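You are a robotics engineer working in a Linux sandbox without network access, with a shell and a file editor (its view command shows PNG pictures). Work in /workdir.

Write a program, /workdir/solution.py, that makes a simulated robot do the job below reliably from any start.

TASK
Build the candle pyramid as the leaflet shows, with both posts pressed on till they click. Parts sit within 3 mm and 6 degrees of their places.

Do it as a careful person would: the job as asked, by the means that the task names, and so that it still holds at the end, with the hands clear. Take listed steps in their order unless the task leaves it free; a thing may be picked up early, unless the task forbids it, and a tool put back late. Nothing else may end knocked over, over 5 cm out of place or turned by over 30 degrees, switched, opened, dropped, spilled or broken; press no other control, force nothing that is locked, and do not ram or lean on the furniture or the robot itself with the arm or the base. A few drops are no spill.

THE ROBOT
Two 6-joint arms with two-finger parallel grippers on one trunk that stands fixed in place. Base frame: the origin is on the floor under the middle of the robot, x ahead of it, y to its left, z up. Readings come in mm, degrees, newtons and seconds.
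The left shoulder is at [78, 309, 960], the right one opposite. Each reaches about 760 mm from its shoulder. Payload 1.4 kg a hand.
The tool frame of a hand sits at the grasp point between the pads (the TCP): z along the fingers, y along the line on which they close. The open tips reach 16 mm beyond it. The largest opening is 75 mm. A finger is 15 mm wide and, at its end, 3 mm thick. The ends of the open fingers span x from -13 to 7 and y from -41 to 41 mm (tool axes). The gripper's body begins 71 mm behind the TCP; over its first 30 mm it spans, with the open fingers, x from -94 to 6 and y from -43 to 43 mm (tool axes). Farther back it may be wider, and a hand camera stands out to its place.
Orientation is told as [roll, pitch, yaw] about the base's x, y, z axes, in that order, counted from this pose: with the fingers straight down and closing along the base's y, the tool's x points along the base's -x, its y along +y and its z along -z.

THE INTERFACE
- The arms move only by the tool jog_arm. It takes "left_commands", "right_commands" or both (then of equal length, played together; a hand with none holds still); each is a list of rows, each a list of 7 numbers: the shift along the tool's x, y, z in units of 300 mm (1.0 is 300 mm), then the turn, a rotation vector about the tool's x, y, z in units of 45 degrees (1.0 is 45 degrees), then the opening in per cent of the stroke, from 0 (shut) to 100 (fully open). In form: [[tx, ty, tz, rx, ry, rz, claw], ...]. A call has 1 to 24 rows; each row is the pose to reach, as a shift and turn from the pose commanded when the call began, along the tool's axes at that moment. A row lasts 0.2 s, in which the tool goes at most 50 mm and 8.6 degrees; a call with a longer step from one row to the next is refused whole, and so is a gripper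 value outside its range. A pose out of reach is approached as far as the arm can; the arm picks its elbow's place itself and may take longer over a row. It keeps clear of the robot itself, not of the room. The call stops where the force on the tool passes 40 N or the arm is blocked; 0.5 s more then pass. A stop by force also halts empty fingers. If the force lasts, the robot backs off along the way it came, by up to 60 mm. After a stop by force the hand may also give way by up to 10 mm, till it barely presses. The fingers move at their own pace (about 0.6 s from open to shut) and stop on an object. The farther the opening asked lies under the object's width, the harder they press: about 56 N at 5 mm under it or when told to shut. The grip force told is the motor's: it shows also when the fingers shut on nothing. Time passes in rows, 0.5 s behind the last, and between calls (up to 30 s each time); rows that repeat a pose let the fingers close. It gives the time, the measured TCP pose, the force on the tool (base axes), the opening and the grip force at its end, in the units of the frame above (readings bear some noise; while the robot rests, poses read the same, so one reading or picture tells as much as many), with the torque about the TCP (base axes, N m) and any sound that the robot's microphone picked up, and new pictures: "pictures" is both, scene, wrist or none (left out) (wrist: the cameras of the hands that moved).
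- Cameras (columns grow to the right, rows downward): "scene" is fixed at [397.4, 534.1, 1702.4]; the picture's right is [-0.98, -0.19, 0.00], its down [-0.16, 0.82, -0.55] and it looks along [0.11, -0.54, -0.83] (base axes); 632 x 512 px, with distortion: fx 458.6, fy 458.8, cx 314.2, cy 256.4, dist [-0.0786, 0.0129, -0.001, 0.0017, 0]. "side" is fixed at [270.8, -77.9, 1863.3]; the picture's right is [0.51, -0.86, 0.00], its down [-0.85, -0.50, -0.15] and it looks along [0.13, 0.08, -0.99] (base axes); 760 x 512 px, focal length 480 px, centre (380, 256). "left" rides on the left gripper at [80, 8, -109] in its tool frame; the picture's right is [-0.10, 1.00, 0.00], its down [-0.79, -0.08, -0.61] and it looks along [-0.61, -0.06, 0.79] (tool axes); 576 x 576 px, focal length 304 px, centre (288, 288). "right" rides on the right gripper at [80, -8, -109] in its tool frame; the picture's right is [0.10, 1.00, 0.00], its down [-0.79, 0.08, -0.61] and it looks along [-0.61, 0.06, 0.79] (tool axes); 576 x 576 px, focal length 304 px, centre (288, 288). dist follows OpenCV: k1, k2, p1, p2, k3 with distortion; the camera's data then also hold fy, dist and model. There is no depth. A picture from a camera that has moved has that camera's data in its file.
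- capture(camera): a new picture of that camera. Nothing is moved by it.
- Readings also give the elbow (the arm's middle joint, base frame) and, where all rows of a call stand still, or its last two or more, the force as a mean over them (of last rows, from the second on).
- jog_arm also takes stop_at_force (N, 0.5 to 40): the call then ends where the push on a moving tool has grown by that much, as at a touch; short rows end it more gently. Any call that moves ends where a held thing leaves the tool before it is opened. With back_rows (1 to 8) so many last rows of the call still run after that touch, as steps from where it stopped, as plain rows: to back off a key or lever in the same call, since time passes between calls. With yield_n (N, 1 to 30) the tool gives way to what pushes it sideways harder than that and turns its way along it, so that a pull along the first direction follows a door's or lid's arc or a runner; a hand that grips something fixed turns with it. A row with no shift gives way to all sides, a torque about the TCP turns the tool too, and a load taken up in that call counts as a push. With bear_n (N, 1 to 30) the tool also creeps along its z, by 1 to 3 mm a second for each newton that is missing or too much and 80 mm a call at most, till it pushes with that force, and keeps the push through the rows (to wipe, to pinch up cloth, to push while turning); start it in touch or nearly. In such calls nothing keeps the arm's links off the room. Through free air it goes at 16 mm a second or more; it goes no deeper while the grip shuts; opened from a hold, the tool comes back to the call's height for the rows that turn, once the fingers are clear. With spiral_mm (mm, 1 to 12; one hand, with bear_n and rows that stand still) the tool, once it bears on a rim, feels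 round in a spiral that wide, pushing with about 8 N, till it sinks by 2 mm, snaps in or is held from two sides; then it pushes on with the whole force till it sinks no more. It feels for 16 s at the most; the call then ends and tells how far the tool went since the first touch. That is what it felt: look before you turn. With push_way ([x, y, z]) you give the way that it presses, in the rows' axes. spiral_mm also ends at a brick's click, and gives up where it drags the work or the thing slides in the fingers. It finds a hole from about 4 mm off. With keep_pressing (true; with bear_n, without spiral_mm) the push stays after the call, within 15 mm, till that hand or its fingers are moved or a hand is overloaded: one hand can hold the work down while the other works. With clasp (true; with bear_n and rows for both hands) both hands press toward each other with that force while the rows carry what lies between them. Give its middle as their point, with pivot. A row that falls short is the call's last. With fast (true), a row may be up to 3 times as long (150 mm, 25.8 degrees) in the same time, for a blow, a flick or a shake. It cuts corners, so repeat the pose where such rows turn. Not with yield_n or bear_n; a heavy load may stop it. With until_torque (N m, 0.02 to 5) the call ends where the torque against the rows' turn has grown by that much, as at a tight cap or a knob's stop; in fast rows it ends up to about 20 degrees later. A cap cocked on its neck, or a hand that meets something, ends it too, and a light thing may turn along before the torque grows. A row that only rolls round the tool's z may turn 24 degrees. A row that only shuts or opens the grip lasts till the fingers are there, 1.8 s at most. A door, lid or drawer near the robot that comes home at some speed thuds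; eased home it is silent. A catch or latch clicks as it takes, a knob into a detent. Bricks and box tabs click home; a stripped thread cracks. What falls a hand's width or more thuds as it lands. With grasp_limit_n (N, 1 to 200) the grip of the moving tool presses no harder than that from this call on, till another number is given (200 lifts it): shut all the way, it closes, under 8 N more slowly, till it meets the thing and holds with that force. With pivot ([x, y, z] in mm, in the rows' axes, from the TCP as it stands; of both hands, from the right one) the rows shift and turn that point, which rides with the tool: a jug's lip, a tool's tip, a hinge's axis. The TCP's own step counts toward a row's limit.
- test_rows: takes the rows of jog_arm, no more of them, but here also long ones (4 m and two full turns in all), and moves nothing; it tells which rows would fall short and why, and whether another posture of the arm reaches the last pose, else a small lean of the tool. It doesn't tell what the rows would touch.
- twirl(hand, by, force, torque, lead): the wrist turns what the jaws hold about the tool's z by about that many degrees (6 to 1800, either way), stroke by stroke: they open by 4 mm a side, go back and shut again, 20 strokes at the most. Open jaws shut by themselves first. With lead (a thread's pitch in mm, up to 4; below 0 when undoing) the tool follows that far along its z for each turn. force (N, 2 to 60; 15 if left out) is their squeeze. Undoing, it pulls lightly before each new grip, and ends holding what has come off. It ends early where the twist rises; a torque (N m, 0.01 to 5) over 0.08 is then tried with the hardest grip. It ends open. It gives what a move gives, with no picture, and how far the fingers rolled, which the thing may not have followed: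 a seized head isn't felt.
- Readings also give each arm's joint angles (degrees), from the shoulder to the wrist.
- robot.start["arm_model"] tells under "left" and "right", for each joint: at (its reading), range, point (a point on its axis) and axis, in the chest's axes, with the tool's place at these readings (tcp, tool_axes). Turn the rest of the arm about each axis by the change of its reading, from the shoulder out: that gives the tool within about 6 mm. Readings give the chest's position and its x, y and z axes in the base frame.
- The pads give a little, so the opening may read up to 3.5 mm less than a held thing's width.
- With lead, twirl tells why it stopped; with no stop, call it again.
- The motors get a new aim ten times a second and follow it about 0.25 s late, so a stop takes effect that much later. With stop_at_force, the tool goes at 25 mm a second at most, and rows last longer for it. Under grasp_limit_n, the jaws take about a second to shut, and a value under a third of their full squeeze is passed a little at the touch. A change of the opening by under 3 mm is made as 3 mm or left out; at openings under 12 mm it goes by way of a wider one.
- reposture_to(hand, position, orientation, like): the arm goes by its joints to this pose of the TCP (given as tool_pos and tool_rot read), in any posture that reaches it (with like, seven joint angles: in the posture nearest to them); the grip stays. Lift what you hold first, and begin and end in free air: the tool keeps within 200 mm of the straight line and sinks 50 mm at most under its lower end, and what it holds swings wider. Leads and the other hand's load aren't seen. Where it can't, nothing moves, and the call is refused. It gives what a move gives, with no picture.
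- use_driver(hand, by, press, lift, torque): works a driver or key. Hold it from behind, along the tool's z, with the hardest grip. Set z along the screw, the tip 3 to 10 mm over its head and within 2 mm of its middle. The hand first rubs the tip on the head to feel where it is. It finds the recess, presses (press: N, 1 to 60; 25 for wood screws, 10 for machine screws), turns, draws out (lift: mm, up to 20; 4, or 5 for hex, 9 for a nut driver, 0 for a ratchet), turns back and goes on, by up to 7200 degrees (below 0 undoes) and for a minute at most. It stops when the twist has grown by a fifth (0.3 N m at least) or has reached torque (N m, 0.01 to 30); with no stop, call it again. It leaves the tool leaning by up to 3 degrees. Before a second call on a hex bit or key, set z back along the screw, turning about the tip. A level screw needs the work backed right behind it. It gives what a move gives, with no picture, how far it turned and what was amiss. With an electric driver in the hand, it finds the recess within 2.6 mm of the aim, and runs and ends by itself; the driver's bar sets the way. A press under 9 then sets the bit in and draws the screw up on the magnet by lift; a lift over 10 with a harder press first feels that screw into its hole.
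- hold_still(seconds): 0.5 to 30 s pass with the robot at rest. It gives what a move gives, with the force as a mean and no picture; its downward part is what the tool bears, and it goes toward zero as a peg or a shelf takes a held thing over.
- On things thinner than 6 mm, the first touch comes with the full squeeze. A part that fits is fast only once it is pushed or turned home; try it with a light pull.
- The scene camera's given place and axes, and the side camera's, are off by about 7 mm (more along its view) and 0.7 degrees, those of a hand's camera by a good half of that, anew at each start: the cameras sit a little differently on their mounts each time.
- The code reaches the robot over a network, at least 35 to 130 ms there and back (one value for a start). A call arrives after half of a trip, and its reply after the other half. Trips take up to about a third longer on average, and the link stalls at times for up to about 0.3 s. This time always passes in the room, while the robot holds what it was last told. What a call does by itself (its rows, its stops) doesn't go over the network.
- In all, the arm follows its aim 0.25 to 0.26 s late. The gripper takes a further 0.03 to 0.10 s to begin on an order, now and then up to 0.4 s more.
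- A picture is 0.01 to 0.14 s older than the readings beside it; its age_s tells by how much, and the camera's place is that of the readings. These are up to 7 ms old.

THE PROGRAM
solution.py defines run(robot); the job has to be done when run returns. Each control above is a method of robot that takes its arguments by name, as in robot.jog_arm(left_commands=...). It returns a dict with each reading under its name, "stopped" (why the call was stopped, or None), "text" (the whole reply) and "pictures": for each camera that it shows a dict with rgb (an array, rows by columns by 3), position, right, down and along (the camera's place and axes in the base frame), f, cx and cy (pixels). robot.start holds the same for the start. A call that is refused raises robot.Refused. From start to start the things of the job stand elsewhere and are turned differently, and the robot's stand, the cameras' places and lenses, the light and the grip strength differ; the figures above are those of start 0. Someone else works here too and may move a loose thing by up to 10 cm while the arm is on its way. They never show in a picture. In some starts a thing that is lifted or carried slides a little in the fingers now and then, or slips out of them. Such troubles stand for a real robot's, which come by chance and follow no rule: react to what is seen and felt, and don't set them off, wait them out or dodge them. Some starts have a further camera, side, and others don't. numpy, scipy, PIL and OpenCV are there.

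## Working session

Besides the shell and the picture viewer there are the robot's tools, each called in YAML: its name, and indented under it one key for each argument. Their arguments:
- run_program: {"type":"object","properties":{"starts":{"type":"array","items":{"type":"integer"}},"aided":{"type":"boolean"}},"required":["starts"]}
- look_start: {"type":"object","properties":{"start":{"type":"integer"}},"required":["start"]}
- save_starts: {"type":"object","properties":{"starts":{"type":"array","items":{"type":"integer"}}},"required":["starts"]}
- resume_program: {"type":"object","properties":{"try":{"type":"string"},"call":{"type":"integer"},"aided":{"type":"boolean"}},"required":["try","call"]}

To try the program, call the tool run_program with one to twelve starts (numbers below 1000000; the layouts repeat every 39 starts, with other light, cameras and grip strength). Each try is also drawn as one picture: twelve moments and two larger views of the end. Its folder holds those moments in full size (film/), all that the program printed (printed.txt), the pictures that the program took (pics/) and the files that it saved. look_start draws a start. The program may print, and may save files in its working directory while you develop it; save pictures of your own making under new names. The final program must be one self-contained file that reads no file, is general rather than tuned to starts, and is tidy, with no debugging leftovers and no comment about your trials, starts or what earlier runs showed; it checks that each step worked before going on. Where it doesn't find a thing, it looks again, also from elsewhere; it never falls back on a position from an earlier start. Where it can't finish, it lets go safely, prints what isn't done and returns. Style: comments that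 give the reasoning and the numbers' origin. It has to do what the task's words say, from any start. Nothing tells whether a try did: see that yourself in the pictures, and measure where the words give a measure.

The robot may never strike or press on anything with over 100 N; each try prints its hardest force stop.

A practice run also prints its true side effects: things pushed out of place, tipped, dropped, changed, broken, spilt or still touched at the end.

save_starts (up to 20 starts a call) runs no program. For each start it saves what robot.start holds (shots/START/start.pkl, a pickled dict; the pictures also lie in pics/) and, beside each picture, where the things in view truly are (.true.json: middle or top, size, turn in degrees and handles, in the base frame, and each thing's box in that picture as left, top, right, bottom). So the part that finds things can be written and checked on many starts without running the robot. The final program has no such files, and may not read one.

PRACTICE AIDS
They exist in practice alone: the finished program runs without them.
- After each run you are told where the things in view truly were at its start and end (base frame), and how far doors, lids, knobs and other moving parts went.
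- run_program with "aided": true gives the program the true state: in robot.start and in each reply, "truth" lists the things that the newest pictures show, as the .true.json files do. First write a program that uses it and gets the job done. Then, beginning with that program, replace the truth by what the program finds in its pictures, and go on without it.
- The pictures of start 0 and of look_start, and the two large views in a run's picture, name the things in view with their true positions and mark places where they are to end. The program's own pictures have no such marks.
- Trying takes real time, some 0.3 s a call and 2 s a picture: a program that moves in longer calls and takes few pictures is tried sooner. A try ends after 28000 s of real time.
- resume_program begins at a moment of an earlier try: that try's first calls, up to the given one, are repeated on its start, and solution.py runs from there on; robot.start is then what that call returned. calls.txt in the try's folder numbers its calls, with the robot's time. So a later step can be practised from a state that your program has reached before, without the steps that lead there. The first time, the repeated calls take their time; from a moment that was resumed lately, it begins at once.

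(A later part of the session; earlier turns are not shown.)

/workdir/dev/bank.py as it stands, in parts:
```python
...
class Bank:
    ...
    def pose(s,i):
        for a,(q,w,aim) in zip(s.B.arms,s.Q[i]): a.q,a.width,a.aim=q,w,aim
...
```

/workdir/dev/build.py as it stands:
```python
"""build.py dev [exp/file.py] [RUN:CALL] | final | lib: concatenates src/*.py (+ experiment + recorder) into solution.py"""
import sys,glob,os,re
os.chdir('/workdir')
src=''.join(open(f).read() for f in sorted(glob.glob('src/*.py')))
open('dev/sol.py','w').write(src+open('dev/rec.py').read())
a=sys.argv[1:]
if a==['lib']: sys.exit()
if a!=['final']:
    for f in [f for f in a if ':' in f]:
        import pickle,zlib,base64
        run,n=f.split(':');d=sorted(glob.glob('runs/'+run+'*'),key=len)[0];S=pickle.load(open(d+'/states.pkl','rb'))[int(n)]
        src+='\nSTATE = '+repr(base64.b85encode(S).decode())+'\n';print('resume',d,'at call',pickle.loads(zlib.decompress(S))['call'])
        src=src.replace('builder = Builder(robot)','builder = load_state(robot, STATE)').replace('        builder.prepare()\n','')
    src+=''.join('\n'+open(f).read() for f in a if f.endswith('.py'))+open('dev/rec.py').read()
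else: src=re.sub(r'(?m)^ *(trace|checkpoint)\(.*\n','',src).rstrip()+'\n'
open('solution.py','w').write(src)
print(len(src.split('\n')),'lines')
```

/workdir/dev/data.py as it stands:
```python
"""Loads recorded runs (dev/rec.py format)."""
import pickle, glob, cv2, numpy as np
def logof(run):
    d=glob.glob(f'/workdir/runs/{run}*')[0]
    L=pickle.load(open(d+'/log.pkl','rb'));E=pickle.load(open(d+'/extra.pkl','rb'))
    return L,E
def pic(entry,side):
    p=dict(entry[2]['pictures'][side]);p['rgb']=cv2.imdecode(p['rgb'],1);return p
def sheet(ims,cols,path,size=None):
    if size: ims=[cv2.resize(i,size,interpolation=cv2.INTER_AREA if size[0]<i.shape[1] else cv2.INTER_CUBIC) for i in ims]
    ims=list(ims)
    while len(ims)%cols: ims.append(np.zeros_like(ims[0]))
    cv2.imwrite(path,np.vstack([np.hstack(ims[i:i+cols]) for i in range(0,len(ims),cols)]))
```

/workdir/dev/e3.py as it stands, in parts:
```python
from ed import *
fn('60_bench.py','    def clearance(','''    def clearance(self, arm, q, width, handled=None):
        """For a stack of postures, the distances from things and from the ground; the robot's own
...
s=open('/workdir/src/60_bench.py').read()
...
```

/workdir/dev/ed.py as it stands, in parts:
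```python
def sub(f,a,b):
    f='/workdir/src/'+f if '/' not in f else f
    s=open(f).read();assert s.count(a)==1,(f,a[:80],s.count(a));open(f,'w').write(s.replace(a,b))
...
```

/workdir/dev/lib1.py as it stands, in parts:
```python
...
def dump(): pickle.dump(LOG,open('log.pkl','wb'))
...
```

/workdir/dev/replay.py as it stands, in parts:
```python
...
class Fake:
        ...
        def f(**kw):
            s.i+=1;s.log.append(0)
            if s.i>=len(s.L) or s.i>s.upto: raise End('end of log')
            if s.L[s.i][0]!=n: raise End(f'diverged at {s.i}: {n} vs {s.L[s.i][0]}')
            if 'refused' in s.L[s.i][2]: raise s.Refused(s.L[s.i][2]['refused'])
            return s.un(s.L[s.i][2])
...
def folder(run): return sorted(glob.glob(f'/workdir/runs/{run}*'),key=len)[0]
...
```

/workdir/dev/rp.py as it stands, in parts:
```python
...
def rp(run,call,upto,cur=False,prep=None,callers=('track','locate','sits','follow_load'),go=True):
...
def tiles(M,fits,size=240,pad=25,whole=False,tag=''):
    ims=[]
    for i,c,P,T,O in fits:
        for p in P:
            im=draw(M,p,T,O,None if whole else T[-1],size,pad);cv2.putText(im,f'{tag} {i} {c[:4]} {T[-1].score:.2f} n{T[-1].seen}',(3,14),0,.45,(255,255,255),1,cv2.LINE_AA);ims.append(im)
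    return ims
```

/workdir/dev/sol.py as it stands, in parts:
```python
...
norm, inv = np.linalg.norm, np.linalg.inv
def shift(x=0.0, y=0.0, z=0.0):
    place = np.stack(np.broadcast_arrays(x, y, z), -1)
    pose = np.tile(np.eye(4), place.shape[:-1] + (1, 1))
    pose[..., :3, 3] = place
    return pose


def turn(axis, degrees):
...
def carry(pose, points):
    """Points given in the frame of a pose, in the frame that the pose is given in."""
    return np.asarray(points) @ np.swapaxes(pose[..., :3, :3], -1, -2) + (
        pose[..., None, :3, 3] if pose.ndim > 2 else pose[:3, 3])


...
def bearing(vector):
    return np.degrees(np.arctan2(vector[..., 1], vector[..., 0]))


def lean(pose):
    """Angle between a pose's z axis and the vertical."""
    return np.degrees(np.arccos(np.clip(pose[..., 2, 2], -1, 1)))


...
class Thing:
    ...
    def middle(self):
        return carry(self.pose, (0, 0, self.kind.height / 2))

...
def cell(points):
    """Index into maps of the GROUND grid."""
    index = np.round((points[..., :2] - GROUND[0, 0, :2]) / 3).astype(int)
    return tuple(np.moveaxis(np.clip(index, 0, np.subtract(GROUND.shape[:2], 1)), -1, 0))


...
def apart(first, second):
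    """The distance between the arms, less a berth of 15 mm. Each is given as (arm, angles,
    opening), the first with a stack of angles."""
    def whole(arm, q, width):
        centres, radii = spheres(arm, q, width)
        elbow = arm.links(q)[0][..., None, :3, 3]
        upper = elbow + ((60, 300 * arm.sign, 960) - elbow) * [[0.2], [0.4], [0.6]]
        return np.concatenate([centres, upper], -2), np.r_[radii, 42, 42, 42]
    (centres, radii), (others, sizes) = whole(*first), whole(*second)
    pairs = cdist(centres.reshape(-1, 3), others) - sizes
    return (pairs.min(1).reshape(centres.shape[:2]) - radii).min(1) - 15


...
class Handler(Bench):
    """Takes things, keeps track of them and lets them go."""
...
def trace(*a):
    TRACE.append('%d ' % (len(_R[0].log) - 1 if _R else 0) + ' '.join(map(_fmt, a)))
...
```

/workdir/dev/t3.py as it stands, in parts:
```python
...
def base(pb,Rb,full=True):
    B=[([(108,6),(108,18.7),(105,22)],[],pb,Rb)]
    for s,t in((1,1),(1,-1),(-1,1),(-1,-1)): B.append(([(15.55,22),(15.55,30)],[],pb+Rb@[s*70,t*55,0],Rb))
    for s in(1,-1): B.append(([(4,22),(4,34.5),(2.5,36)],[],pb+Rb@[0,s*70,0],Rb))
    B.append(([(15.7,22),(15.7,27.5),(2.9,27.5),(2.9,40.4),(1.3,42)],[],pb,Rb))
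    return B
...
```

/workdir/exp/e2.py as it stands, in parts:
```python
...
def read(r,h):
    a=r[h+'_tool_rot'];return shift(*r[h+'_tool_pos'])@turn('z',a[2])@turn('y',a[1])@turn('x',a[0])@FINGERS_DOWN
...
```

run_program:
  starts: [237,238,278,280,281,282,284,285,287,293]
  aided: true

```text
start 237: the program ran to its end; ended at 1538 s after 829 calls; force stops 0; side effects: none; picture: runs/037_start237/film.png
truly, at the start (base frame, mm): pyramid base middle [437.0, 15.0, 761.0], turned -96.0 degrees; brass candle cup middle [268.0, 408.0, 753.0], turned -165.0 degrees; pyramid candle middle [345.0, 365.0, 786.0], turned -90.0 degrees; brass candle cup middle [225.0, 328.0, 756.0], turned -129.0 degrees; pyramid candle middle [345.0, 305.0, 786.0], turned -90.0 degrees; brass candle cup middle [275.0, 245.0, 762.0], turned -90.0 degrees; pyramid candle middle [345.0, 245.0, 786.0], turned -90.0 degrees; brass candle cup middle [256.0, 160.0, 762.0], turned 150.0 degrees; pyramid candle middle [345.0, 185.0, 786.0], turned -90.0 degrees; turntable middle [278.0, -233.0, 769.0], turned 153.0 degrees; carol singer middle [537.0, -406.0, 759.0], turned 10.0 degrees; carol singer middle [335.0, -328.0, 775.0], turned -153.0 degrees; carol singer middle [446.0, -346.0, 775.0], turned 134.0 degrees; cross bar middle [405.0, -255.0, 758.0], turned -90.0 degrees; spindle middle [500.0, -336.0, 839.0], turned -90.0 degrees; fan wheel middle [470.0, 275.0, 768.0], turned -90.0 degrees
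truly, at the end (base frame, mm): pyramid base middle [437.0, 15.0, 761.0], turned -96.0 degrees; brass candle cup middle [372.0, 77.0, 775.0], turned 127.0 degrees; pyramid candle middle [372.0, 77.0, 811.0], turned -138.0 degrees; brass candle cup middle [512.0, 63.0, 775.0], turned 161.0 degrees; pyramid candle middle [361.0, -33.0, 811.0], turned -139.0 degrees; brass candle cup middle [361.0, -33.0, 775.0], turned -138.0 degrees; pyramid candle middle [512.0, 62.0, 811.0], turned -100.0 degrees; brass candle cup middle [501.0, -47.0, 775.0], turned 109.0 degrees; pyramid candle middle [501.0, -47.0, 811.0], turned -120.0 degrees; turntable middle [437.0, 15.0, 788.0], turned 145.0 degrees; carol singer middle [456.0, 42.0, 801.0], turned 167.0 degrees; carol singer middle [450.0, -15.0, 801.0], turned 174.0 degrees; carol singer middle [404.0, 18.0, 801.0], turned -1.0 degrees; cross bar middle [437.0, 14.0, 921.0], turned -96.0 degrees; spindle middle [438.0, 14.0, 878.0], turned -37.0 degrees; fan wheel middle [439.0, 14.0, 972.0], turned -125.0 degrees
Looking again, as the cup is not where it was.
The candle pyramid is built.
829 JUDGE worst 2.2 2 turned post unseen
calls 830 pics 255 real 2522 cpu 224

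start 238: the program ran to its end; ended at 1352 s after 807 calls; force stops 0; side effects: none; picture: runs/037_start238/film.png
truly, at the start (base frame, mm): pyramid base middle [460.0, -90.0, 761.0], turned -90.0 degrees; brass candle cup middle [475.0, 203.0, 762.0], turned 13.0 degrees; pyramid candle middle [402.0, 258.0, 786.0], turned -90.0 degrees; brass candle cup middle [332.0, 198.0, 762.0], turned -90.0 degrees; pyramid candle middle [402.0, 198.0, 786.0], turned -90.0 degrees; brass candle cup middle [312.0, -57.0, 753.0], turned -21.0 degrees; pyramid candle middle [402.0, 138.0, 786.0], turned -90.0 degrees; brass candle cup middle [457.0, 59.0, 762.0], turned -48.0 degrees; pyramid candle middle [402.0, 78.0, 786.0], turned -90.0 degrees; turntable middle [352.0, -297.0, 769.0], turned -90.0 degrees; carol singer middle [414.0, -419.0, 775.0], turned 170.0 degrees; carol singer middle [280.0, -469.0, 766.0], turned -130.0 degrees; carol singer middle [385.0, -523.0, 749.0], turned 179.0 degrees; cross bar middle [471.0, -309.0, 758.0], turned -92.0 degrees; spindle middle [550.0, -436.0, 839.0], turned -90.0 degrees; fan wheel middle [601.0, 226.0, 768.0], turned -176.0 degrees
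truly, at the end (base frame, mm): pyramid base middle [460.0, -90.0, 761.0], turned -90.0 degrees; brass candle cup middle [390.0, -145.0, 775.0], turned -38.0 degrees; pyramid candle middle [390.0, -146.0, 811.0], turned -136.0 degrees; brass candle cup middle [390.0, -35.0, 775.0], turned -127.0 degrees; pyramid candle middle [390.0, -35.0, 811.0], turned -114.0 degrees; brass candle cup middle [530.0, -35.0, 775.0], turned -39.0 degrees; pyramid candle middle [531.0, -145.0, 811.0], turned -120.0 degrees; brass candle cup middle [530.0, -145.0, 775.0], turned -48.0 degrees; pyramid candle middle [531.0, -35.0, 811.0], turned -100.0 degrees; turntable middle [460.0, -90.0, 788.0], turned -68.0 degrees; carol singer middle [464.0, -57.0, 801.0], turned -108.0 degrees; carol singer middle [429.0, -102.0, 801.0], turned -45.0 degrees; carol singer middle [486.0, -110.0, 801.0], turned -69.0 degrees; cross bar middle [460.0, -90.0, 921.0], turned -90.0 degrees; spindle middle [461.0, -90.0, 878.0], turned -44.0 degrees; fan wheel middle [462.0, -91.0, 972.0], turned 146.0 degrees
The candle pyramid is built.
807 JUDGE worst 2.2 2 turned post unseen
calls 808 pics 241 real 2038 cpu 161

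start 278: the program ran to its end; ended at 1561 s after 850 calls; force stops 0; side effects: none; picture: runs/037_start278/film.png
truly, at the start (base frame, mm): pyramid base middle [489.0, 61.0, 761.0], turned 89.0 degrees; brass candle cup middle [391.0, 395.0, 762.0], turned 155.0 degrees; pyramid candle middle [445.0, 415.0, 786.0], turned -90.0 degrees; brass candle cup middle [328.0, 347.0, 753.0], turned -3.0 degrees; pyramid candle middle [445.0, 355.0, 786.0], turned -90.0 degrees; brass candle cup middle [375.0, 295.0, 762.0], turned -90.0 degrees; pyramid candle middle [445.0, 295.0, 786.0], turned -90.0 degrees; brass candle cup middle [324.0, 227.0, 756.0], turned -130.0 degrees; pyramid candle middle [445.0, 235.0, 786.0], turned -90.0 degrees; turntable middle [373.0, -163.0, 769.0], turned 167.0 degrees; carol singer middle [467.0, -286.0, 775.0], turned 178.0 degrees; carol singer middle [359.0, -250.0, 775.0], turned -150.0 degrees; carol singer middle [400.0, -307.0, 775.0], turned 79.0 degrees; cross bar middle [501.0, -198.0, 758.0], turned -90.0 degrees; spindle middle [596.0, -279.0, 839.0], turned -90.0 degrees; fan wheel middle [570.0, 325.0, 768.0], turned -90.0 degrees
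truly, at the end (base frame, mm): pyramid base middle [490.0, 61.0, 761.0], turned 89.0 degrees; brass candle cup middle [558.0, 4.0, 775.0], turned 114.0 degrees; pyramid candle middle [558.0, 3.0, 811.0], turned -136.0 degrees; brass candle cup middle [421.0, 118.0, 775.0], turned -38.0 degrees; pyramid candle middle [421.0, 118.0, 811.0], turned -127.0 degrees; brass candle cup middle [418.0, 7.0, 775.0], turned -134.0 degrees; pyramid candle middle [418.0, 7.0, 811.0], turned -136.0 degrees; brass candle cup middle [561.0, 114.0, 775.0], turned 75.0 degrees; pyramid candle middle [561.0, 114.0, 811.0], turned -99.0 degrees; turntable middle [490.0, 61.0, 788.0], turned -166.0 degrees; carol singer middle [482.0, 92.0, 801.0], turned -102.0 degrees; carol singer middle [522.0, 52.0, 801.0], turned -104.0 degrees; carol singer middle [467.0, 37.0, 801.0], turned 115.0 degrees; cross bar middle [490.0, 60.0, 921.0], turned -91.0 degrees; spindle middle [491.0, 60.0, 878.0], turned -42.0 degrees; fan wheel middle [492.0, 59.0, 972.0], turned -124.0 degrees
Looking again, as the cup is not where it was.
Looking again, as the fingers missed the bar.
The candle pyramid is built.
850 JUDGE worst 2.8 2 turned post unseen
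calls 851 pics 266 real 2165 cpu 202

start 280: the program ran to its end; ended at 1690 s after 909 calls; force stops 0; side effects: none; picture: runs/037_start280/film.png
truly, at the start (base frame, mm): pyramid base middle [516.0, 71.0, 761.0], turned -88.0 degrees; brass candle cup middle [330.0, 455.0, 753.0], turned 116.0 degrees; pyramid candle middle [448.0, 424.0, 786.0], turned -92.0 degrees; brass candle cup middle [399.0, 380.0, 762.0], turned -57.0 degrees; pyramid candle middle [447.0, 364.0, 786.0], turned -92.0 degrees; brass candle cup middle [325.0, 317.0, 756.0], turned 112.0 degrees; pyramid candle middle [445.0, 304.0, 786.0], turned -92.0 degrees; brass candle cup middle [343.0, 111.0, 753.0], turned -123.0 degrees; pyramid candle middle [443.0, 244.0, 786.0], turned -92.0 degrees; turntable middle [406.0, -150.0, 769.0], turned -89.0 degrees; carol singer middle [376.0, -243.0, 775.0], turned -89.0 degrees; carol singer middle [550.0, -88.0, 775.0], turned -113.0 degrees; carol singer middle [328.0, -253.0, 766.0], turned 171.0 degrees; cross bar middle [541.0, -237.0, 758.0], turned -76.0 degrees; spindle middle [607.0, -285.0, 839.0], turned -89.0 degrees; fan wheel middle [572.0, 382.0, 768.0], turned 6.0 degrees
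truly, at the end (base frame, mm): pyramid base middle [516.0, 71.0, 761.0], turned -88.0 degrees; brass candle cup middle [584.0, 128.0, 775.0], turned 48.0 degrees; pyramid candle middle [444.0, 124.0, 811.0], turned -141.0 degrees; brass candle cup middle [444.0, 124.0, 775.0], turned -68.0 degrees; pyramid candle middle [588.0, 19.0, 811.0], turned -127.0 degrees; brass candle cup middle [588.0, 19.0, 775.0], turned 162.0 degrees; pyramid candle middle [584.0, 128.0, 811.0], turned -112.0 degrees; brass candle cup middle [449.0, 14.0, 775.0], turned -132.0 degrees; pyramid candle middle [449.0, 14.0, 811.0], turned -116.0 degrees; turntable middle [517.0, 71.0, 788.0], turned -64.0 degrees; carol singer middle [519.0, 104.0, 801.0], turned -109.0 degrees; carol singer middle [487.0, 57.0, 801.0], turned -49.0 degrees; carol singer middle [544.0, 53.0, 801.0], turned -157.0 degrees; cross bar middle [516.0, 71.0, 921.0], turned -88.0 degrees; spindle middle [515.0, 71.0, 878.0], turned -50.0 degrees; fan wheel middle [514.0, 71.0, 972.0], turned -28.0 degrees
Looking again, as the fingers missed the cup.
Looking again, as the cup is not where it was.
Looking again, as the cup is not where it was.
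The candle pyramid is built.
909 JUDGE worst 2.0 2 turned post unseen
calls 910 pics 286 real 2231 cpu 226

start 281: the program ran to its end; ended at 1447 s after 790 calls; force stops 0; side effects: none; picture: runs/037_start281/film.png
truly, at the start (base frame, mm): pyramid base middle [486.0, 57.0, 761.0], turned -173.0 degrees; brass candle cup middle [396.0, 438.0, 762.0], turned -61.0 degrees; pyramid candle middle [471.0, 416.0, 786.0], turned -89.0 degrees; brass candle cup middle [531.0, 362.0, 762.0], turned 129.0 degrees; pyramid candle middle [472.0, 356.0, 786.0], turned -89.0 degrees; brass candle cup middle [405.0, 307.0, 762.0], turned -128.0 degrees; pyramid candle middle [474.0, 296.0, 786.0], turned -89.0 degrees; brass candle cup middle [546.0, 228.0, 762.0], turned 28.0 degrees; pyramid candle middle [475.0, 236.0, 786.0], turned -89.0 degrees; turntable middle [452.0, -147.0, 769.0], turned -90.0 degrees; carol singer middle [396.0, -311.0, 775.0], turned 15.0 degrees; carol singer middle [605.0, -253.0, 775.0], turned 70.0 degrees; carol singer middle [447.0, -319.0, 775.0], turned -104.0 degrees; cross bar middle [555.0, -205.0, 758.0], turned -90.0 degrees; spindle middle [650.0, -286.0, 839.0], turned -90.0 degrees; fan wheel middle [667.0, 379.0, 768.0], turned 5.0 degrees
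truly, at the end (base frame, mm): pyramid base middle [486.0, 57.0, 761.0], turned -173.0 degrees; brass candle cup middle [440.0, -19.0, 775.0], turned -120.0 degrees; pyramid candle middle [440.0, -20.0, 811.0], turned -146.0 degrees; brass candle cup middle [532.0, 134.0, 775.0], turned 96.0 degrees; pyramid candle middle [532.0, 134.0, 811.0], turned -118.0 degrees; brass candle cup middle [423.0, 120.0, 775.0], turned -153.0 degrees; pyramid candle middle [423.0, 120.0, 811.0], turned -115.0 degrees; brass candle cup middle [549.0, -6.0, 775.0], turned 5.0 degrees; pyramid candle middle [549.0, -6.0, 811.0], turned -103.0 degrees; turntable middle [486.0, 57.0, 788.0], turned -81.0 degrees; carol singer middle [507.0, 32.0, 801.0], turned 59.0 degrees; carol singer middle [454.0, 52.0, 801.0], turned 133.0 degrees; carol singer middle [498.0, 88.0, 801.0], turned -37.0 degrees; cross bar middle [485.0, 57.0, 921.0], turned -173.0 degrees; spindle middle [485.0, 57.0, 878.0], turned -62.0 degrees; fan wheel middle [484.0, 55.0, 972.0], turned -28.0 degrees
Looking again, as the right arm stopped: the bar has slipped out.
The candle pyramid is built.
790 JUDGE worst 2.8 2 turned post unseen
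calls 791 pics 245 real 2144 cpu 200

start 282: the program ran to its end; ended at 1543 s after 901 calls; force stops 0; side effects: none; picture: runs/037_start282/film.png
truly, at the start (base frame, mm): pyramid base middle [407.0, -8.0, 761.0], turned -89.0 degrees; brass candle cup middle [377.0, 408.0, 753.0], turned -117.0 degrees; pyramid candle middle [295.0, 365.0, 786.0], turned -90.0 degrees; brass candle cup middle [243.0, 368.0, 762.0], turned 51.0 degrees; pyramid candle middle [295.0, 305.0, 786.0], turned -90.0 degrees; brass candle cup middle [225.0, 245.0, 762.0], turned -90.0 degrees; pyramid candle middle [295.0, 245.0, 786.0], turned -90.0 degrees; brass candle cup middle [225.0, 185.0, 762.0], turned -90.0 degrees; pyramid candle middle [295.0, 185.0, 786.0], turned -90.0 degrees; turntable middle [252.0, -197.0, 769.0], turned -90.0 degrees; carol singer middle [331.0, -410.0, 750.0], turned -3.0 degrees; carol singer middle [405.0, -329.0, 775.0], turned -150.0 degrees; carol singer middle [268.0, -388.0, 766.0], turned 8.0 degrees; cross bar middle [355.0, -255.0, 758.0], turned -90.0 degrees; spindle middle [450.0, -336.0, 839.0], turned -90.0 degrees; fan wheel middle [426.0, 249.0, 769.0], turned -16.0 degrees
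truly, at the end (base frame, mm): pyramid base middle [407.0, -8.0, 761.0], turned -89.0 degrees; brass candle cup middle [477.0, 49.0, 775.0], turned -165.0 degrees; pyramid candle middle [339.0, -64.0, 811.0], turned -156.0 degrees; brass candle cup middle [337.0, 45.0, 775.0], turned -90.0 degrees; pyramid candle middle [477.0, 49.0, 811.0], turned -121.0 degrees; brass candle cup middle [339.0, -64.0, 775.0], turned 162.0 degrees; pyramid candle middle [337.0, 46.0, 811.0], turned -117.0 degrees; brass candle cup middle [478.0, -61.0, 775.0], turned -153.0 degrees; pyramid candle middle [478.0, -61.0, 811.0], turned -121.0 degrees; turntable middle [407.0, -8.0, 788.0], turned -110.0 degrees; carol singer middle [432.0, 14.0, 801.0], turned 150.0 degrees; carol singer middle [376.0, 3.0, 801.0], turned 85.0 degrees; carol singer middle [413.0, -40.0, 801.0], turned 35.0 degrees; cross bar middle [408.0, -8.0, 921.0], turned -89.0 degrees; spindle middle [408.0, -8.0, 878.0], turned -49.0 degrees; fan wheel middle [410.0, -9.0, 972.0], turned -49.0 degrees
The candle pyramid is built.
901 JUDGE worst 1.3 2 turned post unseen; BAD fan wheel off 3 tilt 1
calls 902 pics 291 real 2306 cpu 172

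start 284: the program did not end by itself; ended at 1147 s after 652 calls; force stops 0; side effects: py post1 is still touched; picture: runs/037_start284/film.png
truly, at the start (base frame, mm): pyramid base middle [330.0, 58.0, 761.0], turned 83.0 degrees; brass candle cup middle [311.0, 443.0, 762.0], turned 26.0 degrees; pyramid candle middle [354.0, 415.0, 786.0], turned -90.0 degrees; brass candle cup middle [255.0, 351.0, 762.0], turned 10.0 degrees; pyramid candle middle [353.0, 355.0, 786.0], turned -90.0 degrees; brass candle cup middle [249.0, 290.0, 762.0], turned -65.0 degrees; pyramid candle middle [353.0, 295.0, 786.0], turned -90.0 degrees; brass candle cup middle [283.0, 235.0, 762.0], turned -90.0 degrees; pyramid candle middle [353.0, 235.0, 786.0], turned -90.0 degrees; turntable middle [302.0, -147.0, 769.0], turned -90.0 degrees; carol singer middle [348.0, -310.0, 775.0], turned 139.0 degrees; carol singer middle [232.0, -336.0, 766.0], turned 19.0 degrees; carol singer middle [459.0, -106.0, 775.0], turned 107.0 degrees; cross bar middle [415.0, -183.0, 758.0], turned 93.0 degrees; spindle middle [500.0, -286.0, 839.0], turned -90.0 degrees; fan wheel middle [478.0, 324.0, 768.0], turned -90.0 degrees
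truly, at the end (base frame, mm): pyramid base middle [330.0, 58.0, 761.0], turned 83.0 degrees; brass candle cup middle [254.0, 12.0, 775.0], turned -97.0 degrees; pyramid candle middle [266.0, 121.0, 811.0], turned -154.0 degrees; brass candle cup middle [267.0, 121.0, 775.0], turned -26.0 degrees; pyramid candle middle [405.0, 105.0, 811.0], turned -133.0 degrees; brass candle cup middle [406.0, 105.0, 775.0], turned -90.0 degrees; pyramid candle middle [254.0, 12.0, 811.0], turned -139.0 degrees; brass candle cup middle [393.0, -4.0, 775.0], turned -82.0 degrees; pyramid candle middle [394.0, -4.0, 811.0], turned -119.0 degrees; turntable middle [330.0, 58.0, 788.0], turned -58.0 degrees; carol singer middle [359.0, 43.0, 801.0], turned 139.0 degrees; carol singer middle [329.0, 91.0, 801.0], turned -146.0 degrees; carol singer middle [302.0, 41.0, 801.0], turned 132.0 degrees; cross bar middle [415.0, -183.0, 758.0], turned 93.0 degrees; spindle middle [500.0, -286.0, 839.0], turned -90.0 degrees; fan wheel middle [478.0, 324.0, 768.0], turned -90.0 degrees
Looking again, as the right arm stopped: out of reach.

start 285: the program ran to its end; ended at 1842 s after 941 calls; force stops 0; side effects: none; picture: runs/037_start285/film.png
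truly, at the start (base frame, mm): pyramid base middle [454.0, 53.0, 761.0], turned -90.0 degrees; brass candle cup middle [277.0, 424.0, 753.0], turned 37.0 degrees; pyramid candle middle [402.0, 415.0, 786.0], turned -90.0 degrees; brass candle cup middle [354.0, 435.0, 762.0], turned -113.0 degrees; pyramid candle middle [401.0, 355.0, 786.0], turned -90.0 degrees; brass candle cup middle [339.0, 206.0, 762.0], turned 3.0 degrees; pyramid candle middle [401.0, 295.0, 786.0], turned -90.0 degrees; brass candle cup middle [303.0, 114.0, 753.0], turned 24.0 degrees; pyramid candle middle [400.0, 235.0, 786.0], turned -90.0 degrees; turntable middle [352.0, -147.0, 769.0], turned -90.0 degrees; carol singer middle [395.0, -246.0, 775.0], turned -134.0 degrees; carol singer middle [343.0, -245.0, 775.0], turned 156.0 degrees; carol singer middle [519.0, -367.0, 749.0], turned 171.0 degrees; cross bar middle [455.0, -205.0, 758.0], turned -90.0 degrees; spindle middle [550.0, -286.0, 839.0], turned -90.0 degrees; fan wheel middle [526.0, 324.0, 768.0], turned -90.0 degrees
truly, at the end (base frame, mm): pyramid base middle [454.0, 53.0, 761.0], turned -90.0 degrees; brass candle cup middle [384.0, 109.0, 775.0], turned -45.0 degrees; pyramid candle middle [384.0, 109.0, 811.0], turned -145.0 degrees; brass candle cup middle [385.0, -2.0, 775.0], turned 126.0 degrees; pyramid candle middle [384.0, -2.0, 811.0], turned -139.0 degrees; brass candle cup middle [525.0, -2.0, 775.0], turned -10.0 degrees; pyramid candle middle [525.0, 108.0, 811.0], turned -106.0 degrees; brass candle cup middle [525.0, 108.0, 775.0], turned 35.0 degrees; pyramid candle middle [525.0, -2.0, 811.0], turned -105.0 degrees; turntable middle [454.0, 53.0, 788.0], turned -76.0 degrees; carol singer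 middle [463.0, 85.0, 801.0], turned -85.0 degrees; carol singer middle [422.0, 45.0, 801.0], turned 159.0 degrees; carol singer middle [477.0, 30.0, 801.0], turned -33.0 degrees; cross bar middle [455.0, 53.0, 921.0], turned -90.0 degrees; spindle middle [455.0, 52.0, 878.0], turned -71.0 degrees; fan wheel middle [456.0, 52.0, 972.0], turned -128.0 degrees
Looking again, as the turntable is not where it was.
Looking again, as the fingers missed the bar.
Looking again, as the right arm stopped: the spindle has slipped out.
The candle pyramid is built.
941 JUDGE worst 2.2 2 turned post unseen
calls 942 pics 294 real 2586 cpu 281

start 287: the program ran to its end; ended at 1446 s after 776 calls; force stops 0; side effects: none; picture: runs/037_start287/film.png
truly, at the start (base frame, mm): pyramid base middle [523.0, 21.0, 761.0], turned -3.0 degrees; brass candle cup middle [365.0, 382.0, 762.0], turned -12.0 degrees; pyramid candle middle [445.0, 365.0, 786.0], turned -90.0 degrees; brass candle cup middle [326.0, 183.0, 753.0], turned 96.0 degrees; pyramid candle middle [445.0, 305.0, 786.0], turned -90.0 degrees; brass candle cup middle [386.0, 231.0, 762.0], turned -112.0 degrees; pyramid candle middle [445.0, 245.0, 786.0], turned -90.0 degrees; brass candle cup middle [361.0, 99.0, 753.0], turned 125.0 degrees; pyramid candle middle [445.0, 185.0, 786.0], turned -90.0 degrees; turntable middle [376.0, -201.0, 769.0], turned -85.0 degrees; carol singer middle [396.0, -296.0, 775.0], turned -123.0 degrees; carol singer middle [490.0, -403.0, 750.0], turned -174.0 degrees; carol singer middle [447.0, -297.0, 775.0], turned -50.0 degrees; cross bar middle [493.0, -226.0, 758.0], turned 104.0 degrees; spindle middle [586.0, -323.0, 839.0], turned -85.0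 degrees; fan wheel middle [570.0, 275.0, 768.0], turned -90.0 degrees
truly, at the end (base frame, mm): pyramid base middle [523.0, 21.0, 761.0], turned -3.0 degrees; brass candle cup middle [471.0, 94.0, 775.0], turned -57.0 degrees; pyramid candle middle [464.0, -47.0, 811.0], turned -142.0 degrees; brass candle cup middle [575.0, -51.0, 775.0], turned 59.0 degrees; pyramid candle middle [582.0, 88.0, 811.0], turned -113.0 degrees; brass candle cup middle [581.0, 88.0, 775.0], turned -120.0 degrees; pyramid candle middle [470.0, 94.0, 811.0], turned -109.0 degrees; brass candle cup middle [464.0, -47.0, 775.0], turned 95.0 degrees; pyramid candle middle [575.0, -51.0, 811.0], turned -108.0 degrees; turntable middle [523.0, 21.0, 788.0], turned -66.0 degrees; carol singer middle [493.0, 8.0, 801.0], turned -99.0 degrees; carol singer middle [550.0, 1.0, 801.0], turned -103.0 degrees; carol singer middle [527.0, 53.0, 801.0], turned 16.0 degrees; cross bar middle [522.0, 21.0, 921.0], turned 178.0 degrees; spindle middle [522.0, 21.0, 878.0], turned -46.0 degrees; fan wheel middle [521.0, 22.0, 972.0], turned -118.0 degrees
Looking again, as the cup is not where it was.
The candle pyramid is built.
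776 JUDGE worst 2.2 2 turned post unseen
calls 777 pics 236 real 2071 cpu 202

start 293: the program ran to its end; ended at 2465 s after 925 calls; force stops 0; side effects: py cup2 on the floor; picture: runs/037_start293/film.png
truly, at the start (base frame, mm): pyramid base middle [476.0, -69.0, 761.0], turned -90.0 degrees; brass candle cup middle [279.0, 262.0, 753.0], turned -75.0 degrees; pyramid candle middle [395.0, 265.0, 786.0], turned -90.0 degrees; brass candle cup middle [417.0, 335.0, 753.0], turned 30.0 degrees; pyramid candle middle [395.0, 205.0, 786.0], turned -90.0 degrees; brass candle cup middle [293.0, 154.0, 762.0], turned 171.0 degrees; pyramid candle middle [395.0, 145.0, 786.0], turned -90.0 degrees; brass candle cup middle [304.0, 78.0, 762.0], turned 25.0 degrees; pyramid candle middle [395.0, 85.0, 786.0], turned -90.0 degrees; turntable middle [374.0, -302.0, 769.0], turned 92.0 degrees; carol singer middle [292.0, -463.0, 775.0], turned 60.0 degrees; carol singer middle [507.0, -267.0, 775.0], turned 57.0 degrees; carol singer middle [481.0, -509.0, 750.0], turned 3.0 degrees; cross bar middle [455.0, -355.0, 758.0], turned -90.0 degrees; spindle middle [550.0, -436.0, 839.0], turned -90.0 degrees; fan wheel middle [520.0, 175.0, 768.0], turned -90.0 degrees
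truly, at the end (base frame, mm): pyramid base middle [476.0, -69.0, 761.0], turned -90.0 degrees; brass candle cup middle [546.0, -124.0, 775.0], turned -117.0 degrees; pyramid candle middle [395.0, 265.0, 786.0], turned -90.0 degrees; brass candle cup middle [407.0, -13.0, 775.0], turned -19.0 degrees; pyramid candle middle [395.0, 205.0, 786.0], turned -90.0 degrees; brass candle cup middle [43.0, -242.0, 13.0], turned -89.0 degrees; pyramid candle middle [395.0, 145.0, 786.0], turned -90.0 degrees; brass candle cup middle [547.0, -14.0, 775.0], turned -14.0 degrees; pyramid candle middle [395.0, 85.0, 786.0], turned -90.0 degrees; turntable middle [374.0, -302.0, 769.0], turned 92.0 degrees; carol singer middle [292.0, -463.0, 775.0], turned 60.0 degrees; carol singer middle [507.0, -267.0, 775.0], turned 57.0 degrees; carol singer middle [481.0, -509.0, 750.0], turned 3.0 degrees; cross bar middle [455.0, -355.0, 758.0], turned -90.0 degrees; spindle middle [550.0, -436.0, 839.0], turned -90.0 degrees; fan wheel middle [520.0, 175.0, 768.0], turned -90.0 degrees
Looking again, as the right arm stopped: stopped in row 1 (right hand): the held thing left the tool; the commanded pose is now the measured one.
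Looking again, as a cup is missing.
Looking again, as a cup is missing.
Looking again, as a cup is missing.
Looking again, as a cup is missing.
ution.py", line 1963, in run
    try: _run(r)
         ~~~~^^^
  File "solution.py", line 1907, in run
    builder.build()
    ~~~~~~~~~~~~~^^
  File "solution.py", line 1875, in build
    checkpoint(self, seat)
    ~~~~~~~~~~^^^^^^^^^^^^
  File "solution.py", line 2001, in checkpoint
    if late: raise TimeoutError('dev limit')
             ^^^^^^^^^^^^^^^^^^^^^^^^^^^^^^^
TimeoutError: dev limit

925 JUDGE worst 1.5 BAD brass candle cup off 853 tilt 0; BAD pyramid candle off 280 tilt 0; BAD pyramid candle off 221 tilt 0; BAD pyramid candle off 
calls 926 pics 341 real 2804 cpu 651
```

```bash
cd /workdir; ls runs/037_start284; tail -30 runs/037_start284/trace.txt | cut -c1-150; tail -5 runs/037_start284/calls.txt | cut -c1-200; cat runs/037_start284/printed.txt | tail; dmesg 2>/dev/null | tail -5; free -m
```

```text
calls.txt
film
film.png
pics
printed.txt
solution.py
648 1134.8 s jog_arm
649 1137.7 s jog_arm
650 1142.8 s jog_arm
651 1145.2 s jog_arm
652 1147.0 s jog_arm
Looking again, as the right arm stopped: out of reach.
               total        used        free      shared  buff/cache   available
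Mem:            3984         324        3730          13         108        3660
Swap:              0           0           0tail: cannot open 'runs/037_start284/trace.txt' for reading: No such file or directory
```

```bash
cd /workdir; grep -n "HITCH" runs/037_start293/trace.txt | head -3; n=$(grep -n "HITCH" runs/037_start293/trace.txt | head -1 | cut -d: -f1); sed -n "$((n-25)),$((n+8))p" runs/037_start293/trace.txt | cut -c1-170; cat dev/rec.py
```

```text
27:94 HITCH the right arm stopped: stopped in row 1 (right hand): the held thing left the tool; the commanded pose is now the measured one
118:338 HITCH a cup is missing
139:493 HITCH a cup is missing
75 sight 24 [1.3 0.9 0.5 0.7 1.4 1.1 1.3 1.2 1.1 1.6 0.6 1.1 0.7 0.7 1.6 1.2 1.5 1.5 1.0 1.6 0.5 1.4 1.2 1.3] [474.8 -69.6 740.0]
75 sight 24 [1.3 0.9 0.5 0.7 1.4 1.1 1.2 1.1 1.1 1.6 0.6 1.1 0.7 0.7 1.7 1.2 1.4 1.4 1.0 1.6 0.5 1.4 1.1 1.4] [474.9 -69.5 740.0]
75 found turntable [370.9 -301.7 770.2] 0.29 0.73
75 found fan [515.3 174.6 769.2] 0.23 0.63
75 found post [546.7 -350.3 834.5] 0.24 0.63
75 found post [547.6 -270.8 833.3] 0.21 0.61
75 found spindle [548.3 -437.5 838.4] 0.48 0.59
75 found candle [393.0 83.2 788.8] 0.22 0.55
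75 found candle [392.8 203.5 788.9] 0.78 0.62
75 found candle [393.0 143.3 789.0] 1.22 0.58
75 found candle [393.7 263.6 789.0] 0.26 0.59
75 found bar [451.8 -356.1 758.5] 1.75 0.72
75 found singer [505.2 -267.8 775.2] 0.66 0.74
75 found singer [288.7 -463.4 774.2] 0.04 0.67
82 found singer [478.3 -510.5 748.5] 89.40 0.56
82 found cup [302.4 75.8 761.8] 1.78 0.58
82 found cup [291.1 151.4 760.1] 2.62 0.64
82 found cup [414.9 334.3 752.5] 1.00 0.69
82 found cup [276.0 260.5 751.2] 1.19 0.68
82 == cup call 82
82 plan cup [291.1 151.4 760.1] 2.62 1.04
82   right tilt 24.00 
87   locate [5.0 12.2 -5.6] 0.34 754.44
90   locate [0.4 0.8 0.5] 0.23 754.95
91   at [-0.2 -2.4 -1.6 -0.3 0.4 0.3]
94 HITCH the right arm stopped: stopped in row 1 (right hand): the held thing left the tool; the commanded pose is now the measured one
139   turn 0.00 0.37
139   track 0.68
147   track 0.66
147   stock turntable [-0.2 -0.2 0.0] 0.73 1313
147   stock fan [-0.7 1.0 0.7] 0.72 522
147   stock post [-0.6 0.1 0.4] 0.65 954
147   stock post [-1.5 0.3 0.8] 0.63 868
147   stock spindle [-0.5 0.6 -0.3] 0.70 251


# ---- dev harness: record every call and reply ----
import pickle as _pickle, traceback as _tb, time as _time, zlib as _zlib, base64 as _b64
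class _Rec:
    def __init__(s, robot):
        s._r = robot; s.start = robot.start; s.Refused = robot.Refused; s.log = [('start', {}, s._pack(robot.start))]
    def _pack(s, r):
        r = dict(r, real=_time.time(), cpu=_time.process_time())
        if r.get('pictures'):
            r['pictures'] = {k: dict(v, rgb=None if 'log' in vars(s) else cv2.imencode('.png', v['rgb'])[1]) for k, v in r['pictures'].items() if k in ('left', 'right')}
        return r
    def __getattr__(s, name):
        f = getattr(s._r, name)
        def call(**kw):
            try: r = f(**kw)
            except s.Refused as e:
                s.log.append((name, kw, dict(refused=str(e)))); raise
            s.log.append((name, kw, s._pack(r))); return r
        return call
_run = run
EXTRA, TRACE, STATES, _R = [], [], {}, []
def judge(T):
    N = lambda n: [t for t in T if t['name'] == n]
    if not N('pyramid base'): return 'no base in truth'
    b = N('pyramid base')[0]; B = shift(*b['centre'][:2], 740) @ turn('z', b['yaw'] + 90); tt = N('turntable')
    seats = {'brass candle cup': [(*r, 35.5) for r in RINGS], 'pyramid candle': [(*r, 71.5) for r in RINGS], 'turntable': [(0, 0, 48)],
             'turned post': [(*p, 107) for p in POST_PEGS], 'cross bar': [(0, 0, 181)], 'spindle': [(0, 0, 138)], 'fan wheel': [(0, 0, 232)], 'carol singer': [0] * 3}
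    out = []; worst = 0
    for n, S in seats.items():
        if len(N(n)) < len(S): out.append('%d %s unseen' % (len(S) - len(N(n)), n))
        for t in N(n):
            p = carry(inv(B), t['centre'])
            e = np.hypot(np.hypot(*p[:2]) - 33, p[2] - 61) if n == 'carol singer' else norm(np.array(S) - p, axis=1).min()
            if e > 3 or t['tilt'] > 5: out.append('BAD %s off %.0f tilt %d' % (n, e, t['tilt']))
            else: worst = max(worst, e)
    return 'worst %.1f ' % worst + '; '.join(out)
def _one_thread():
    import ctypes
    cv2.setNumThreads(1)
        for n in ('scipy_openblas_set_num_threads64_', 'scipy_openblas_set_num_threads', 'openblas_set_num_threads64_', 'openblas_set_num_threads'):
            with suppress(Exception): getattr(ctypes.CDLL(p), n)(1)
def run(robot):
    np.set_printoptions(precision=1, suppress=True, linewidth=200)
    _one_thread(); r = _Rec(robot); t = _time.time(); c = _time.process_time(); _R[:] = [r]; r.t0 = t
    try: _run(r)
    except Exception: print(_tb.format_exc()[-400:]); TRACE.append(_tb.format_exc())
    finally:
        if 'truth' in robot.start:
            try: trace('JUDGE', judge(r.capture(camera='scene')['truth'])); print(TRACE[-1][:150])
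            except Exception: print(_tb.format_exc()[-300:])
        _pickle.dump(r.log, open('log.pkl', 'wb')); _pickle.dump(STATES, open('states.pkl', 'wb')); open('trace.txt', 'w').write('\n'.join(TRACE) + '\n')
        print('calls', len(r.log), 'pics', sum(n == 'capture' for n, _, _ in r.log), 'real %.0f cpu %.0f' % (_time.time() - t, _time.process_time() - c))

def _fmt(x):
    if isinstance(x, (float, np.floating)): return '%.2f' % x
    if isinstance(x, np.ndarray) and x.dtype.kind == 'f': return '[' + ' '.join('%.1f' % v for v in x.ravel()) + ']'
    if isinstance(x, (list, tuple)): return '(' + ' '.join(map(_fmt, x)) + ')'
    return str(x)
def trace(*a):
    TRACE.append('%d ' % (len(_R[0].log) - 1 if _R else 0) + ' '.join(map(_fmt, a)))
def load_state(robot, blob):
    S = _pickle.loads(_zlib.decompress(_b64.b85decode(blob) if isinstance(blob, str) else blob))
    b = Builder.__new__(Builder); b.robot = robot; b.floor, b.room = S['floor'].astype(float), S['room'].astype(float)
    kinds = {(k.name, k.height): k for k in [BASE, *PARTS, *HOLDERS.values()]}
    b.things = [Thing(kinds.get(t[:2]) or next(k for k in kinds.values() if k.name == t[0]), t[2]) for t in S['things']]; b.base = b.things[0]
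    for t, r in zip(b.things, S['things']): t.score, t.host, t.seat = r[3], None if r[4] is None else b.things[r[4]], r[5]
    b.arms = []
    for d, l in zip(S['arms'], S['loads']):
        a = Arm.__new__(Arm); a.sounds, a.astray = '', False; vars(a).update(d); a.robot = robot; a.load = None if l is None else b.things[l]; b.arms.append(a)
    b.arms[0].partner, b.arms[1].partner = b.arms[::-1]
    b.vacated = []
    b.wall, b.back = b.base.pose[1, 3] - 615, np.inf; b.call0 = S['call']; b.unknown, b.tours, b.handled, b.aimed, b.failed = 0, 1, None, np.eye(4), []
    for k, v in S.get('more', {}).items(): setattr(b, k, v)
    return b
def checkpoint(b, seat):
    idx = {id(t): i for i, t in enumerate(b.things)}; n = len(b.robot.log) - 1
    trace('==', seat and seat[0].name, 'call', n + getattr(b, 'call0', 0))
    late = _R and 't0' in vars(_R[0]) and (_time.time() - _R[0].t0 > LIMIT[0] or sum('HITCH' in t for t in TRACE) > LIMIT[1])
    STATES[n] = _zlib.compress(_pickle.dumps(dict(arms=[{k: v for k, v in vars(a).items() if k not in ('robot', 'load', 'partner')} for a in b.arms],
        loads=[idx.get(id(a.load)) for a in b.arms], floor=b.floor.astype(np.int16), room=np.minimum(b.room, 250).astype(np.uint8), call=n + getattr(b, 'call0', 0),
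        things=[(t.kind.name, t.kind.height, t.pose, t.score, idx.get(id(t.host)), t.seat) for t in b.things],
        more={k: v for k, v in vars(b).items() if k not in ('robot', 'arms', 'things', 'base', 'floor', 'room', 'handled', 'call0')})))
    if late: raise TimeoutError('dev limit')
LIMIT = globals().get('LIMIT', (2000, 5))
```

```bash
cd /workdir/dev; cat > r21.py <<'E'
from rp import *
from data import sheet
M=rp('037_start293',82,95,callers=('locate',))
print([(f[0],round(f[3][0].score,2)) for f in M.FITS])
sheet(tiles(M,M.FITS,380,60),3,'/workdir/v/x.png')
for i in range(82,96):
    n,kw,r=M.L[i]
    print(i,n,r.get('right_width'),r.get('stopped'),[(t['centre'],t['tilt']) for t in r.get('truth',[]) if t['name'] in('brass candle cup',) and t['centre'][1]<220])
E
python r21.py; python - <<'E'
import json,glob
print(open('/workdir/runs/037_start284/calls.txt').read().split('\n')[-45:])
print(sorted(glob.glob('/workdir/runs/037_start284/pics/*'))[-6:])
E
```

```text
[(87, np.float64(0.34)), (87, np.float64(0.47)), (90, np.float64(0.23))]
82 capture None None [([293.0, 154.0, 762.0], 0), ([304.0, 78.0, 762.0], 0)]
83 jog_arm 45.0 None [([293.0, 154.0, 762.0], 0), ([304.0, 78.0, 762.0], 0)]
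84 jog_arm 45.0 None [([293.0, 154.0, 762.0], 0), ([304.0, 78.0, 762.0], 0)]
85 jog_arm 45.0 None [([293.0, 154.0, 762.0], 0), ([304.0, 78.0, 762.0], 0)]
86 jog_arm 45.0 None [([293.0, 154.0, 762.0], 0), ([304.0, 78.0, 762.0], 0)]
87 capture None None [([293.0, 154.0, 762.0], 0), ([304.0, 78.0, 762.0], 0)]
88 jog_arm 45.0 None [([293.0, 154.0, 762.0], 0), ([304.0, 78.0, 762.0], 0)]
89 jog_arm 45.0 None [([293.0, 154.0, 762.0], 0), ([304.0, 78.0, 762.0], 0)]
90 capture None None [([293.0, 154.0, 762.0], 0), ([304.0, 78.0, 762.0], 0)]
91 jog_arm 45.0 None [([293.0, 154.0, 762.0], 0), ([304.0, 78.0, 762.0], 0)]
92 jog_arm 0.0 stopped in row 1 (right hand): the held thing left the tool; the commanded pose is now the measured one [([214.0, 68.0, 701.0], 88), ([304.0, 78.0, 762.0], 0)]
93 reposture_to 0.0 None [([241.0, -199.0, 37.0], 97), ([304.0, 78.0, 762.0], 0)]
94 reposture_to 0.0 None [([38.0, -259.0, 18.0], 75), ([304.0, 78.0, 762.0], 0)]
95 jog_arm 0.0 None [([43.0, -242.0, 13.0], 0), ([304.0, 78.0, 762.0], 0)]
['609 1073.3 s capture', '610 1074.7 s jog_arm', '611 1077.5 s jog_arm', '612 1080.0 s jog_arm', '613 1083.4 s jog_arm', '614 1086.0 s jog_arm', '615 1089.1 s jog_arm', '616 1094.6 s jog_arm', '617 1096.2 s jog_arm', '618 1096.2 s capture', '619 1096.3 s capture', '620 1097.7 s jog_arm', '621 1099.0 s jog_arm', '622 1099.1 s capture', '623 1099.2 s capture', '624 1100.7 s jog_arm', '625 1101.0 s capture', '626 1101.0 s capture', '627 1102.7 s jog_arm', '628 1104.0 s jog_arm', '629 1105.4 s jog_arm', '630 1106.7 s jog_arm', '631 1108.1 s jog_arm', '632 1109.5 s jog_arm', '633 1110.4 s jog_arm', '634 1111.2 s jog_arm', '635 1112.2 s jog_arm', '636 1114.7 s jog_arm', '637 1114.8 s capture', '638 1114.9 s capture', '639 1120.4 s jog_arm', '640 1121.6 s jog_arm', '641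 1127.0 s jog_arm', '642 1127.8 s jog_arm', '643 1127.8 s capture', '644 1130.7 s jog_arm', '645 1132.1 s jog_arm', '646 1132.2 s capture', '647 1133.6 s jog_arm', '648 1134.8 s jog_arm', '649 1137.7 s jog_arm', '650 1142.8 s jog_arm', '651 1145.2 s jog_arm', '652 1147.0 s jog_arm', '']
['/workdir/runs/037_start284/pics/688_right.json', '/workdir/runs/037_start284/pics/688_right.png', '/workdir/runs/037_start284/pics/693_right.json', '/workdir/runs/037_start284/pics/693_right.png', '/workdir/runs/037_start284/pics/696_right.json', '/workdir/runs/037_start284/pics/696_right.png']
```

View /workdir/v/x.png

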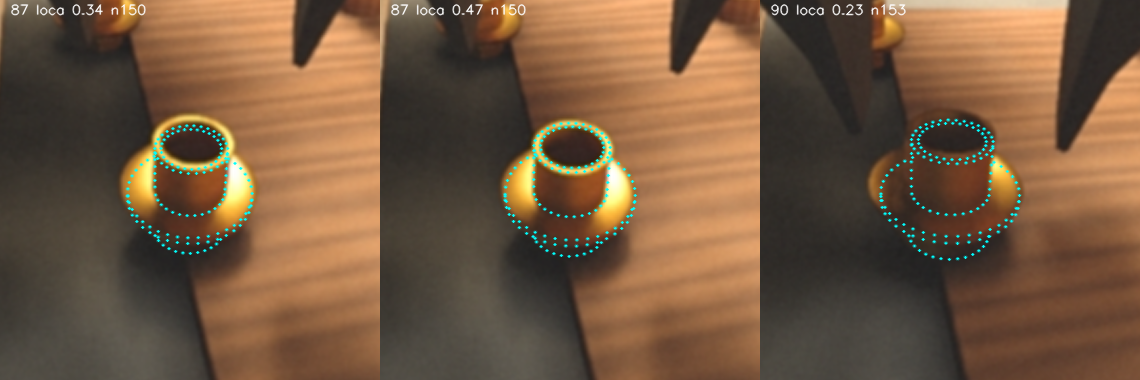

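```bash
cd /workdir/dev; cat > q5.py <<'E'
"""q5.py RUN..: both level hypotheses of each first locate, with the truth"""
from rp import *
NAMES={'brass candle cup':'cup','pyramid candle':'candle','turntable':'turntable','carol singer':'singer','cross bar':'bar','spindle':'spindle','fan wheel':'fan'}
for run in sys.argv[1:]:
    rows=[]
    def prep(M):
        if not hasattr(M,'lo0'): M.lo0=M.Handler.locate
        def lo(s,arm,thing,first):
            p0=thing.pose.copy();n=len(M.FITS);skin=M.carry(p0,[(0,0,0),*thing.kind.skin]);foot=np.r_[skin[skin[:,2]<skin[:,2].min()+1.6,:2].mean(0),skin[:,2].min()]
            try: M.lo0(s,arm,thing,first)
            finally:
                F=M.FITS[n:]
                if F:
                    T=M.L[M.R.i][2].get('truth',[]);tb=([x for x in T+M.L[0][2]['truth'] if x['name']=='pyramid base'])[0];y=tb['yaw']+90;y+=round((M.bearing(s.base.pose[:,0])-y)/180)*180
                    G=s.base.pose@np.linalg.inv(M.shift(*tb['centre'][:2],740)@M.turn('z',y));m0=M.Thing(thing.kind,p0).middle()
                    c=min([(M.carry(G,x['centre']),x['tilt']) for x in T if NAMES.get(x['name'])==thing.kind.name] or [(np.zeros(3),0)],key=lambda x:np.linalg.norm(x[0]-m0))
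                    i,j=M.cell(foot)
                    rows.append(dict(run=run,call=M.R.i,kind=thing.kind.name,first=first,lean=M.lean(p0),m0=m0,foot=foot,floor=s.floor[i,j],near=s.floor[max(i-4,0):i+5,max(j-4,0):j+5].mean(),truth=c,trials=[(f[3][0].middle(),f[3][0].score,f[3][0].seen) for f in F],chosen=thing.middle()))
        M.Handler.locate=lo
    L=[l.split() for l in open(folder(run)+'/trace.txt') if l[0].isdigit()]
    cps=[int(l[0]) for l in L if l[1]=='=='];locs=[int(l[0]) for l in L if l[1]=='locate']
    for a,b in zip(cps,cps[1:]):
        x=[c for c in locs if a<c<=b]
        if x:
            try: rp(run,a,x[:2][-1],prep=prep,callers=('locate',))
            except Exception as e: print(run,a,repr(e)[:80])
    pickle.dump(rows,open('/tmp/q5_%s.pkl'%run,'wb'))
E
R=$(cd ../runs; for d in 035_* 036_* 037_*; do [ -f $d/trace.txt ] && echo $d; done); (echo $R | xargs -n 3 -P 1 python q5.py > /tmp/q5.txt 2>&1 &) ; /usr/bin/time -v python sim.py 11 2>&1 | grep -E "Maximum res|OK|FAIL"
python - <<'E'
from ed import *
sub('60_bench.py','''    pairs = cdist(centres.reshape(-1, 3), others) - sizes
    return (pairs.min(1).reshape(centres.shape[:2]) - radii).min(1) - 15
''','''    berths = radii[:, None] + sizes + 15
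    return np.array([(cdist(each, others) - berths).min() for each in centres])
''')
E
cp sol.py /tmp/sol_old.py; cd ..; python dev/build.py lib; cd dev; /usr/bin/time -v python sim.py 11 2>&1 | grep -E "Maximum res|OK|FAIL"
```

```text
(no output)
```

```bash
cd /workdir/dev; cat > mem.py <<'E'
import sys,resource,runpy
sys.argv=sys.argv[1:]
try: runpy.run_path(sys.argv[0],run_name='__main__')
finally: print('peak MB',resource.getrusage(resource.RUSAGE_SELF).ru_maxrss//1024)
E
python mem.py sim.py 11 | cut -c1-100; cp sol.py /tmp/sol_new.py; cp /tmp/sol_old.py sol.py; python mem.py sim.py 11 | cut -c1-100; cp /tmp/sol_new.py sol.py; ls /tmp/q5_* | wc -l; cat /tmp/q5.txt
```

```text
11 OK [330.  58.] 173 |cup 1 1 1 1 |tur 0 |sin 0 1 1 |can 0 <locate candle seen 48> 0 0 <locate cand
peak MB 158
11 OK [330.  58.] 173 |cup 1 1 1 1 |tur 0 |sin 0 1 1 |can 0 <locate candle seen 48> 0 0 <locate cand
peak MB 1069
3
```

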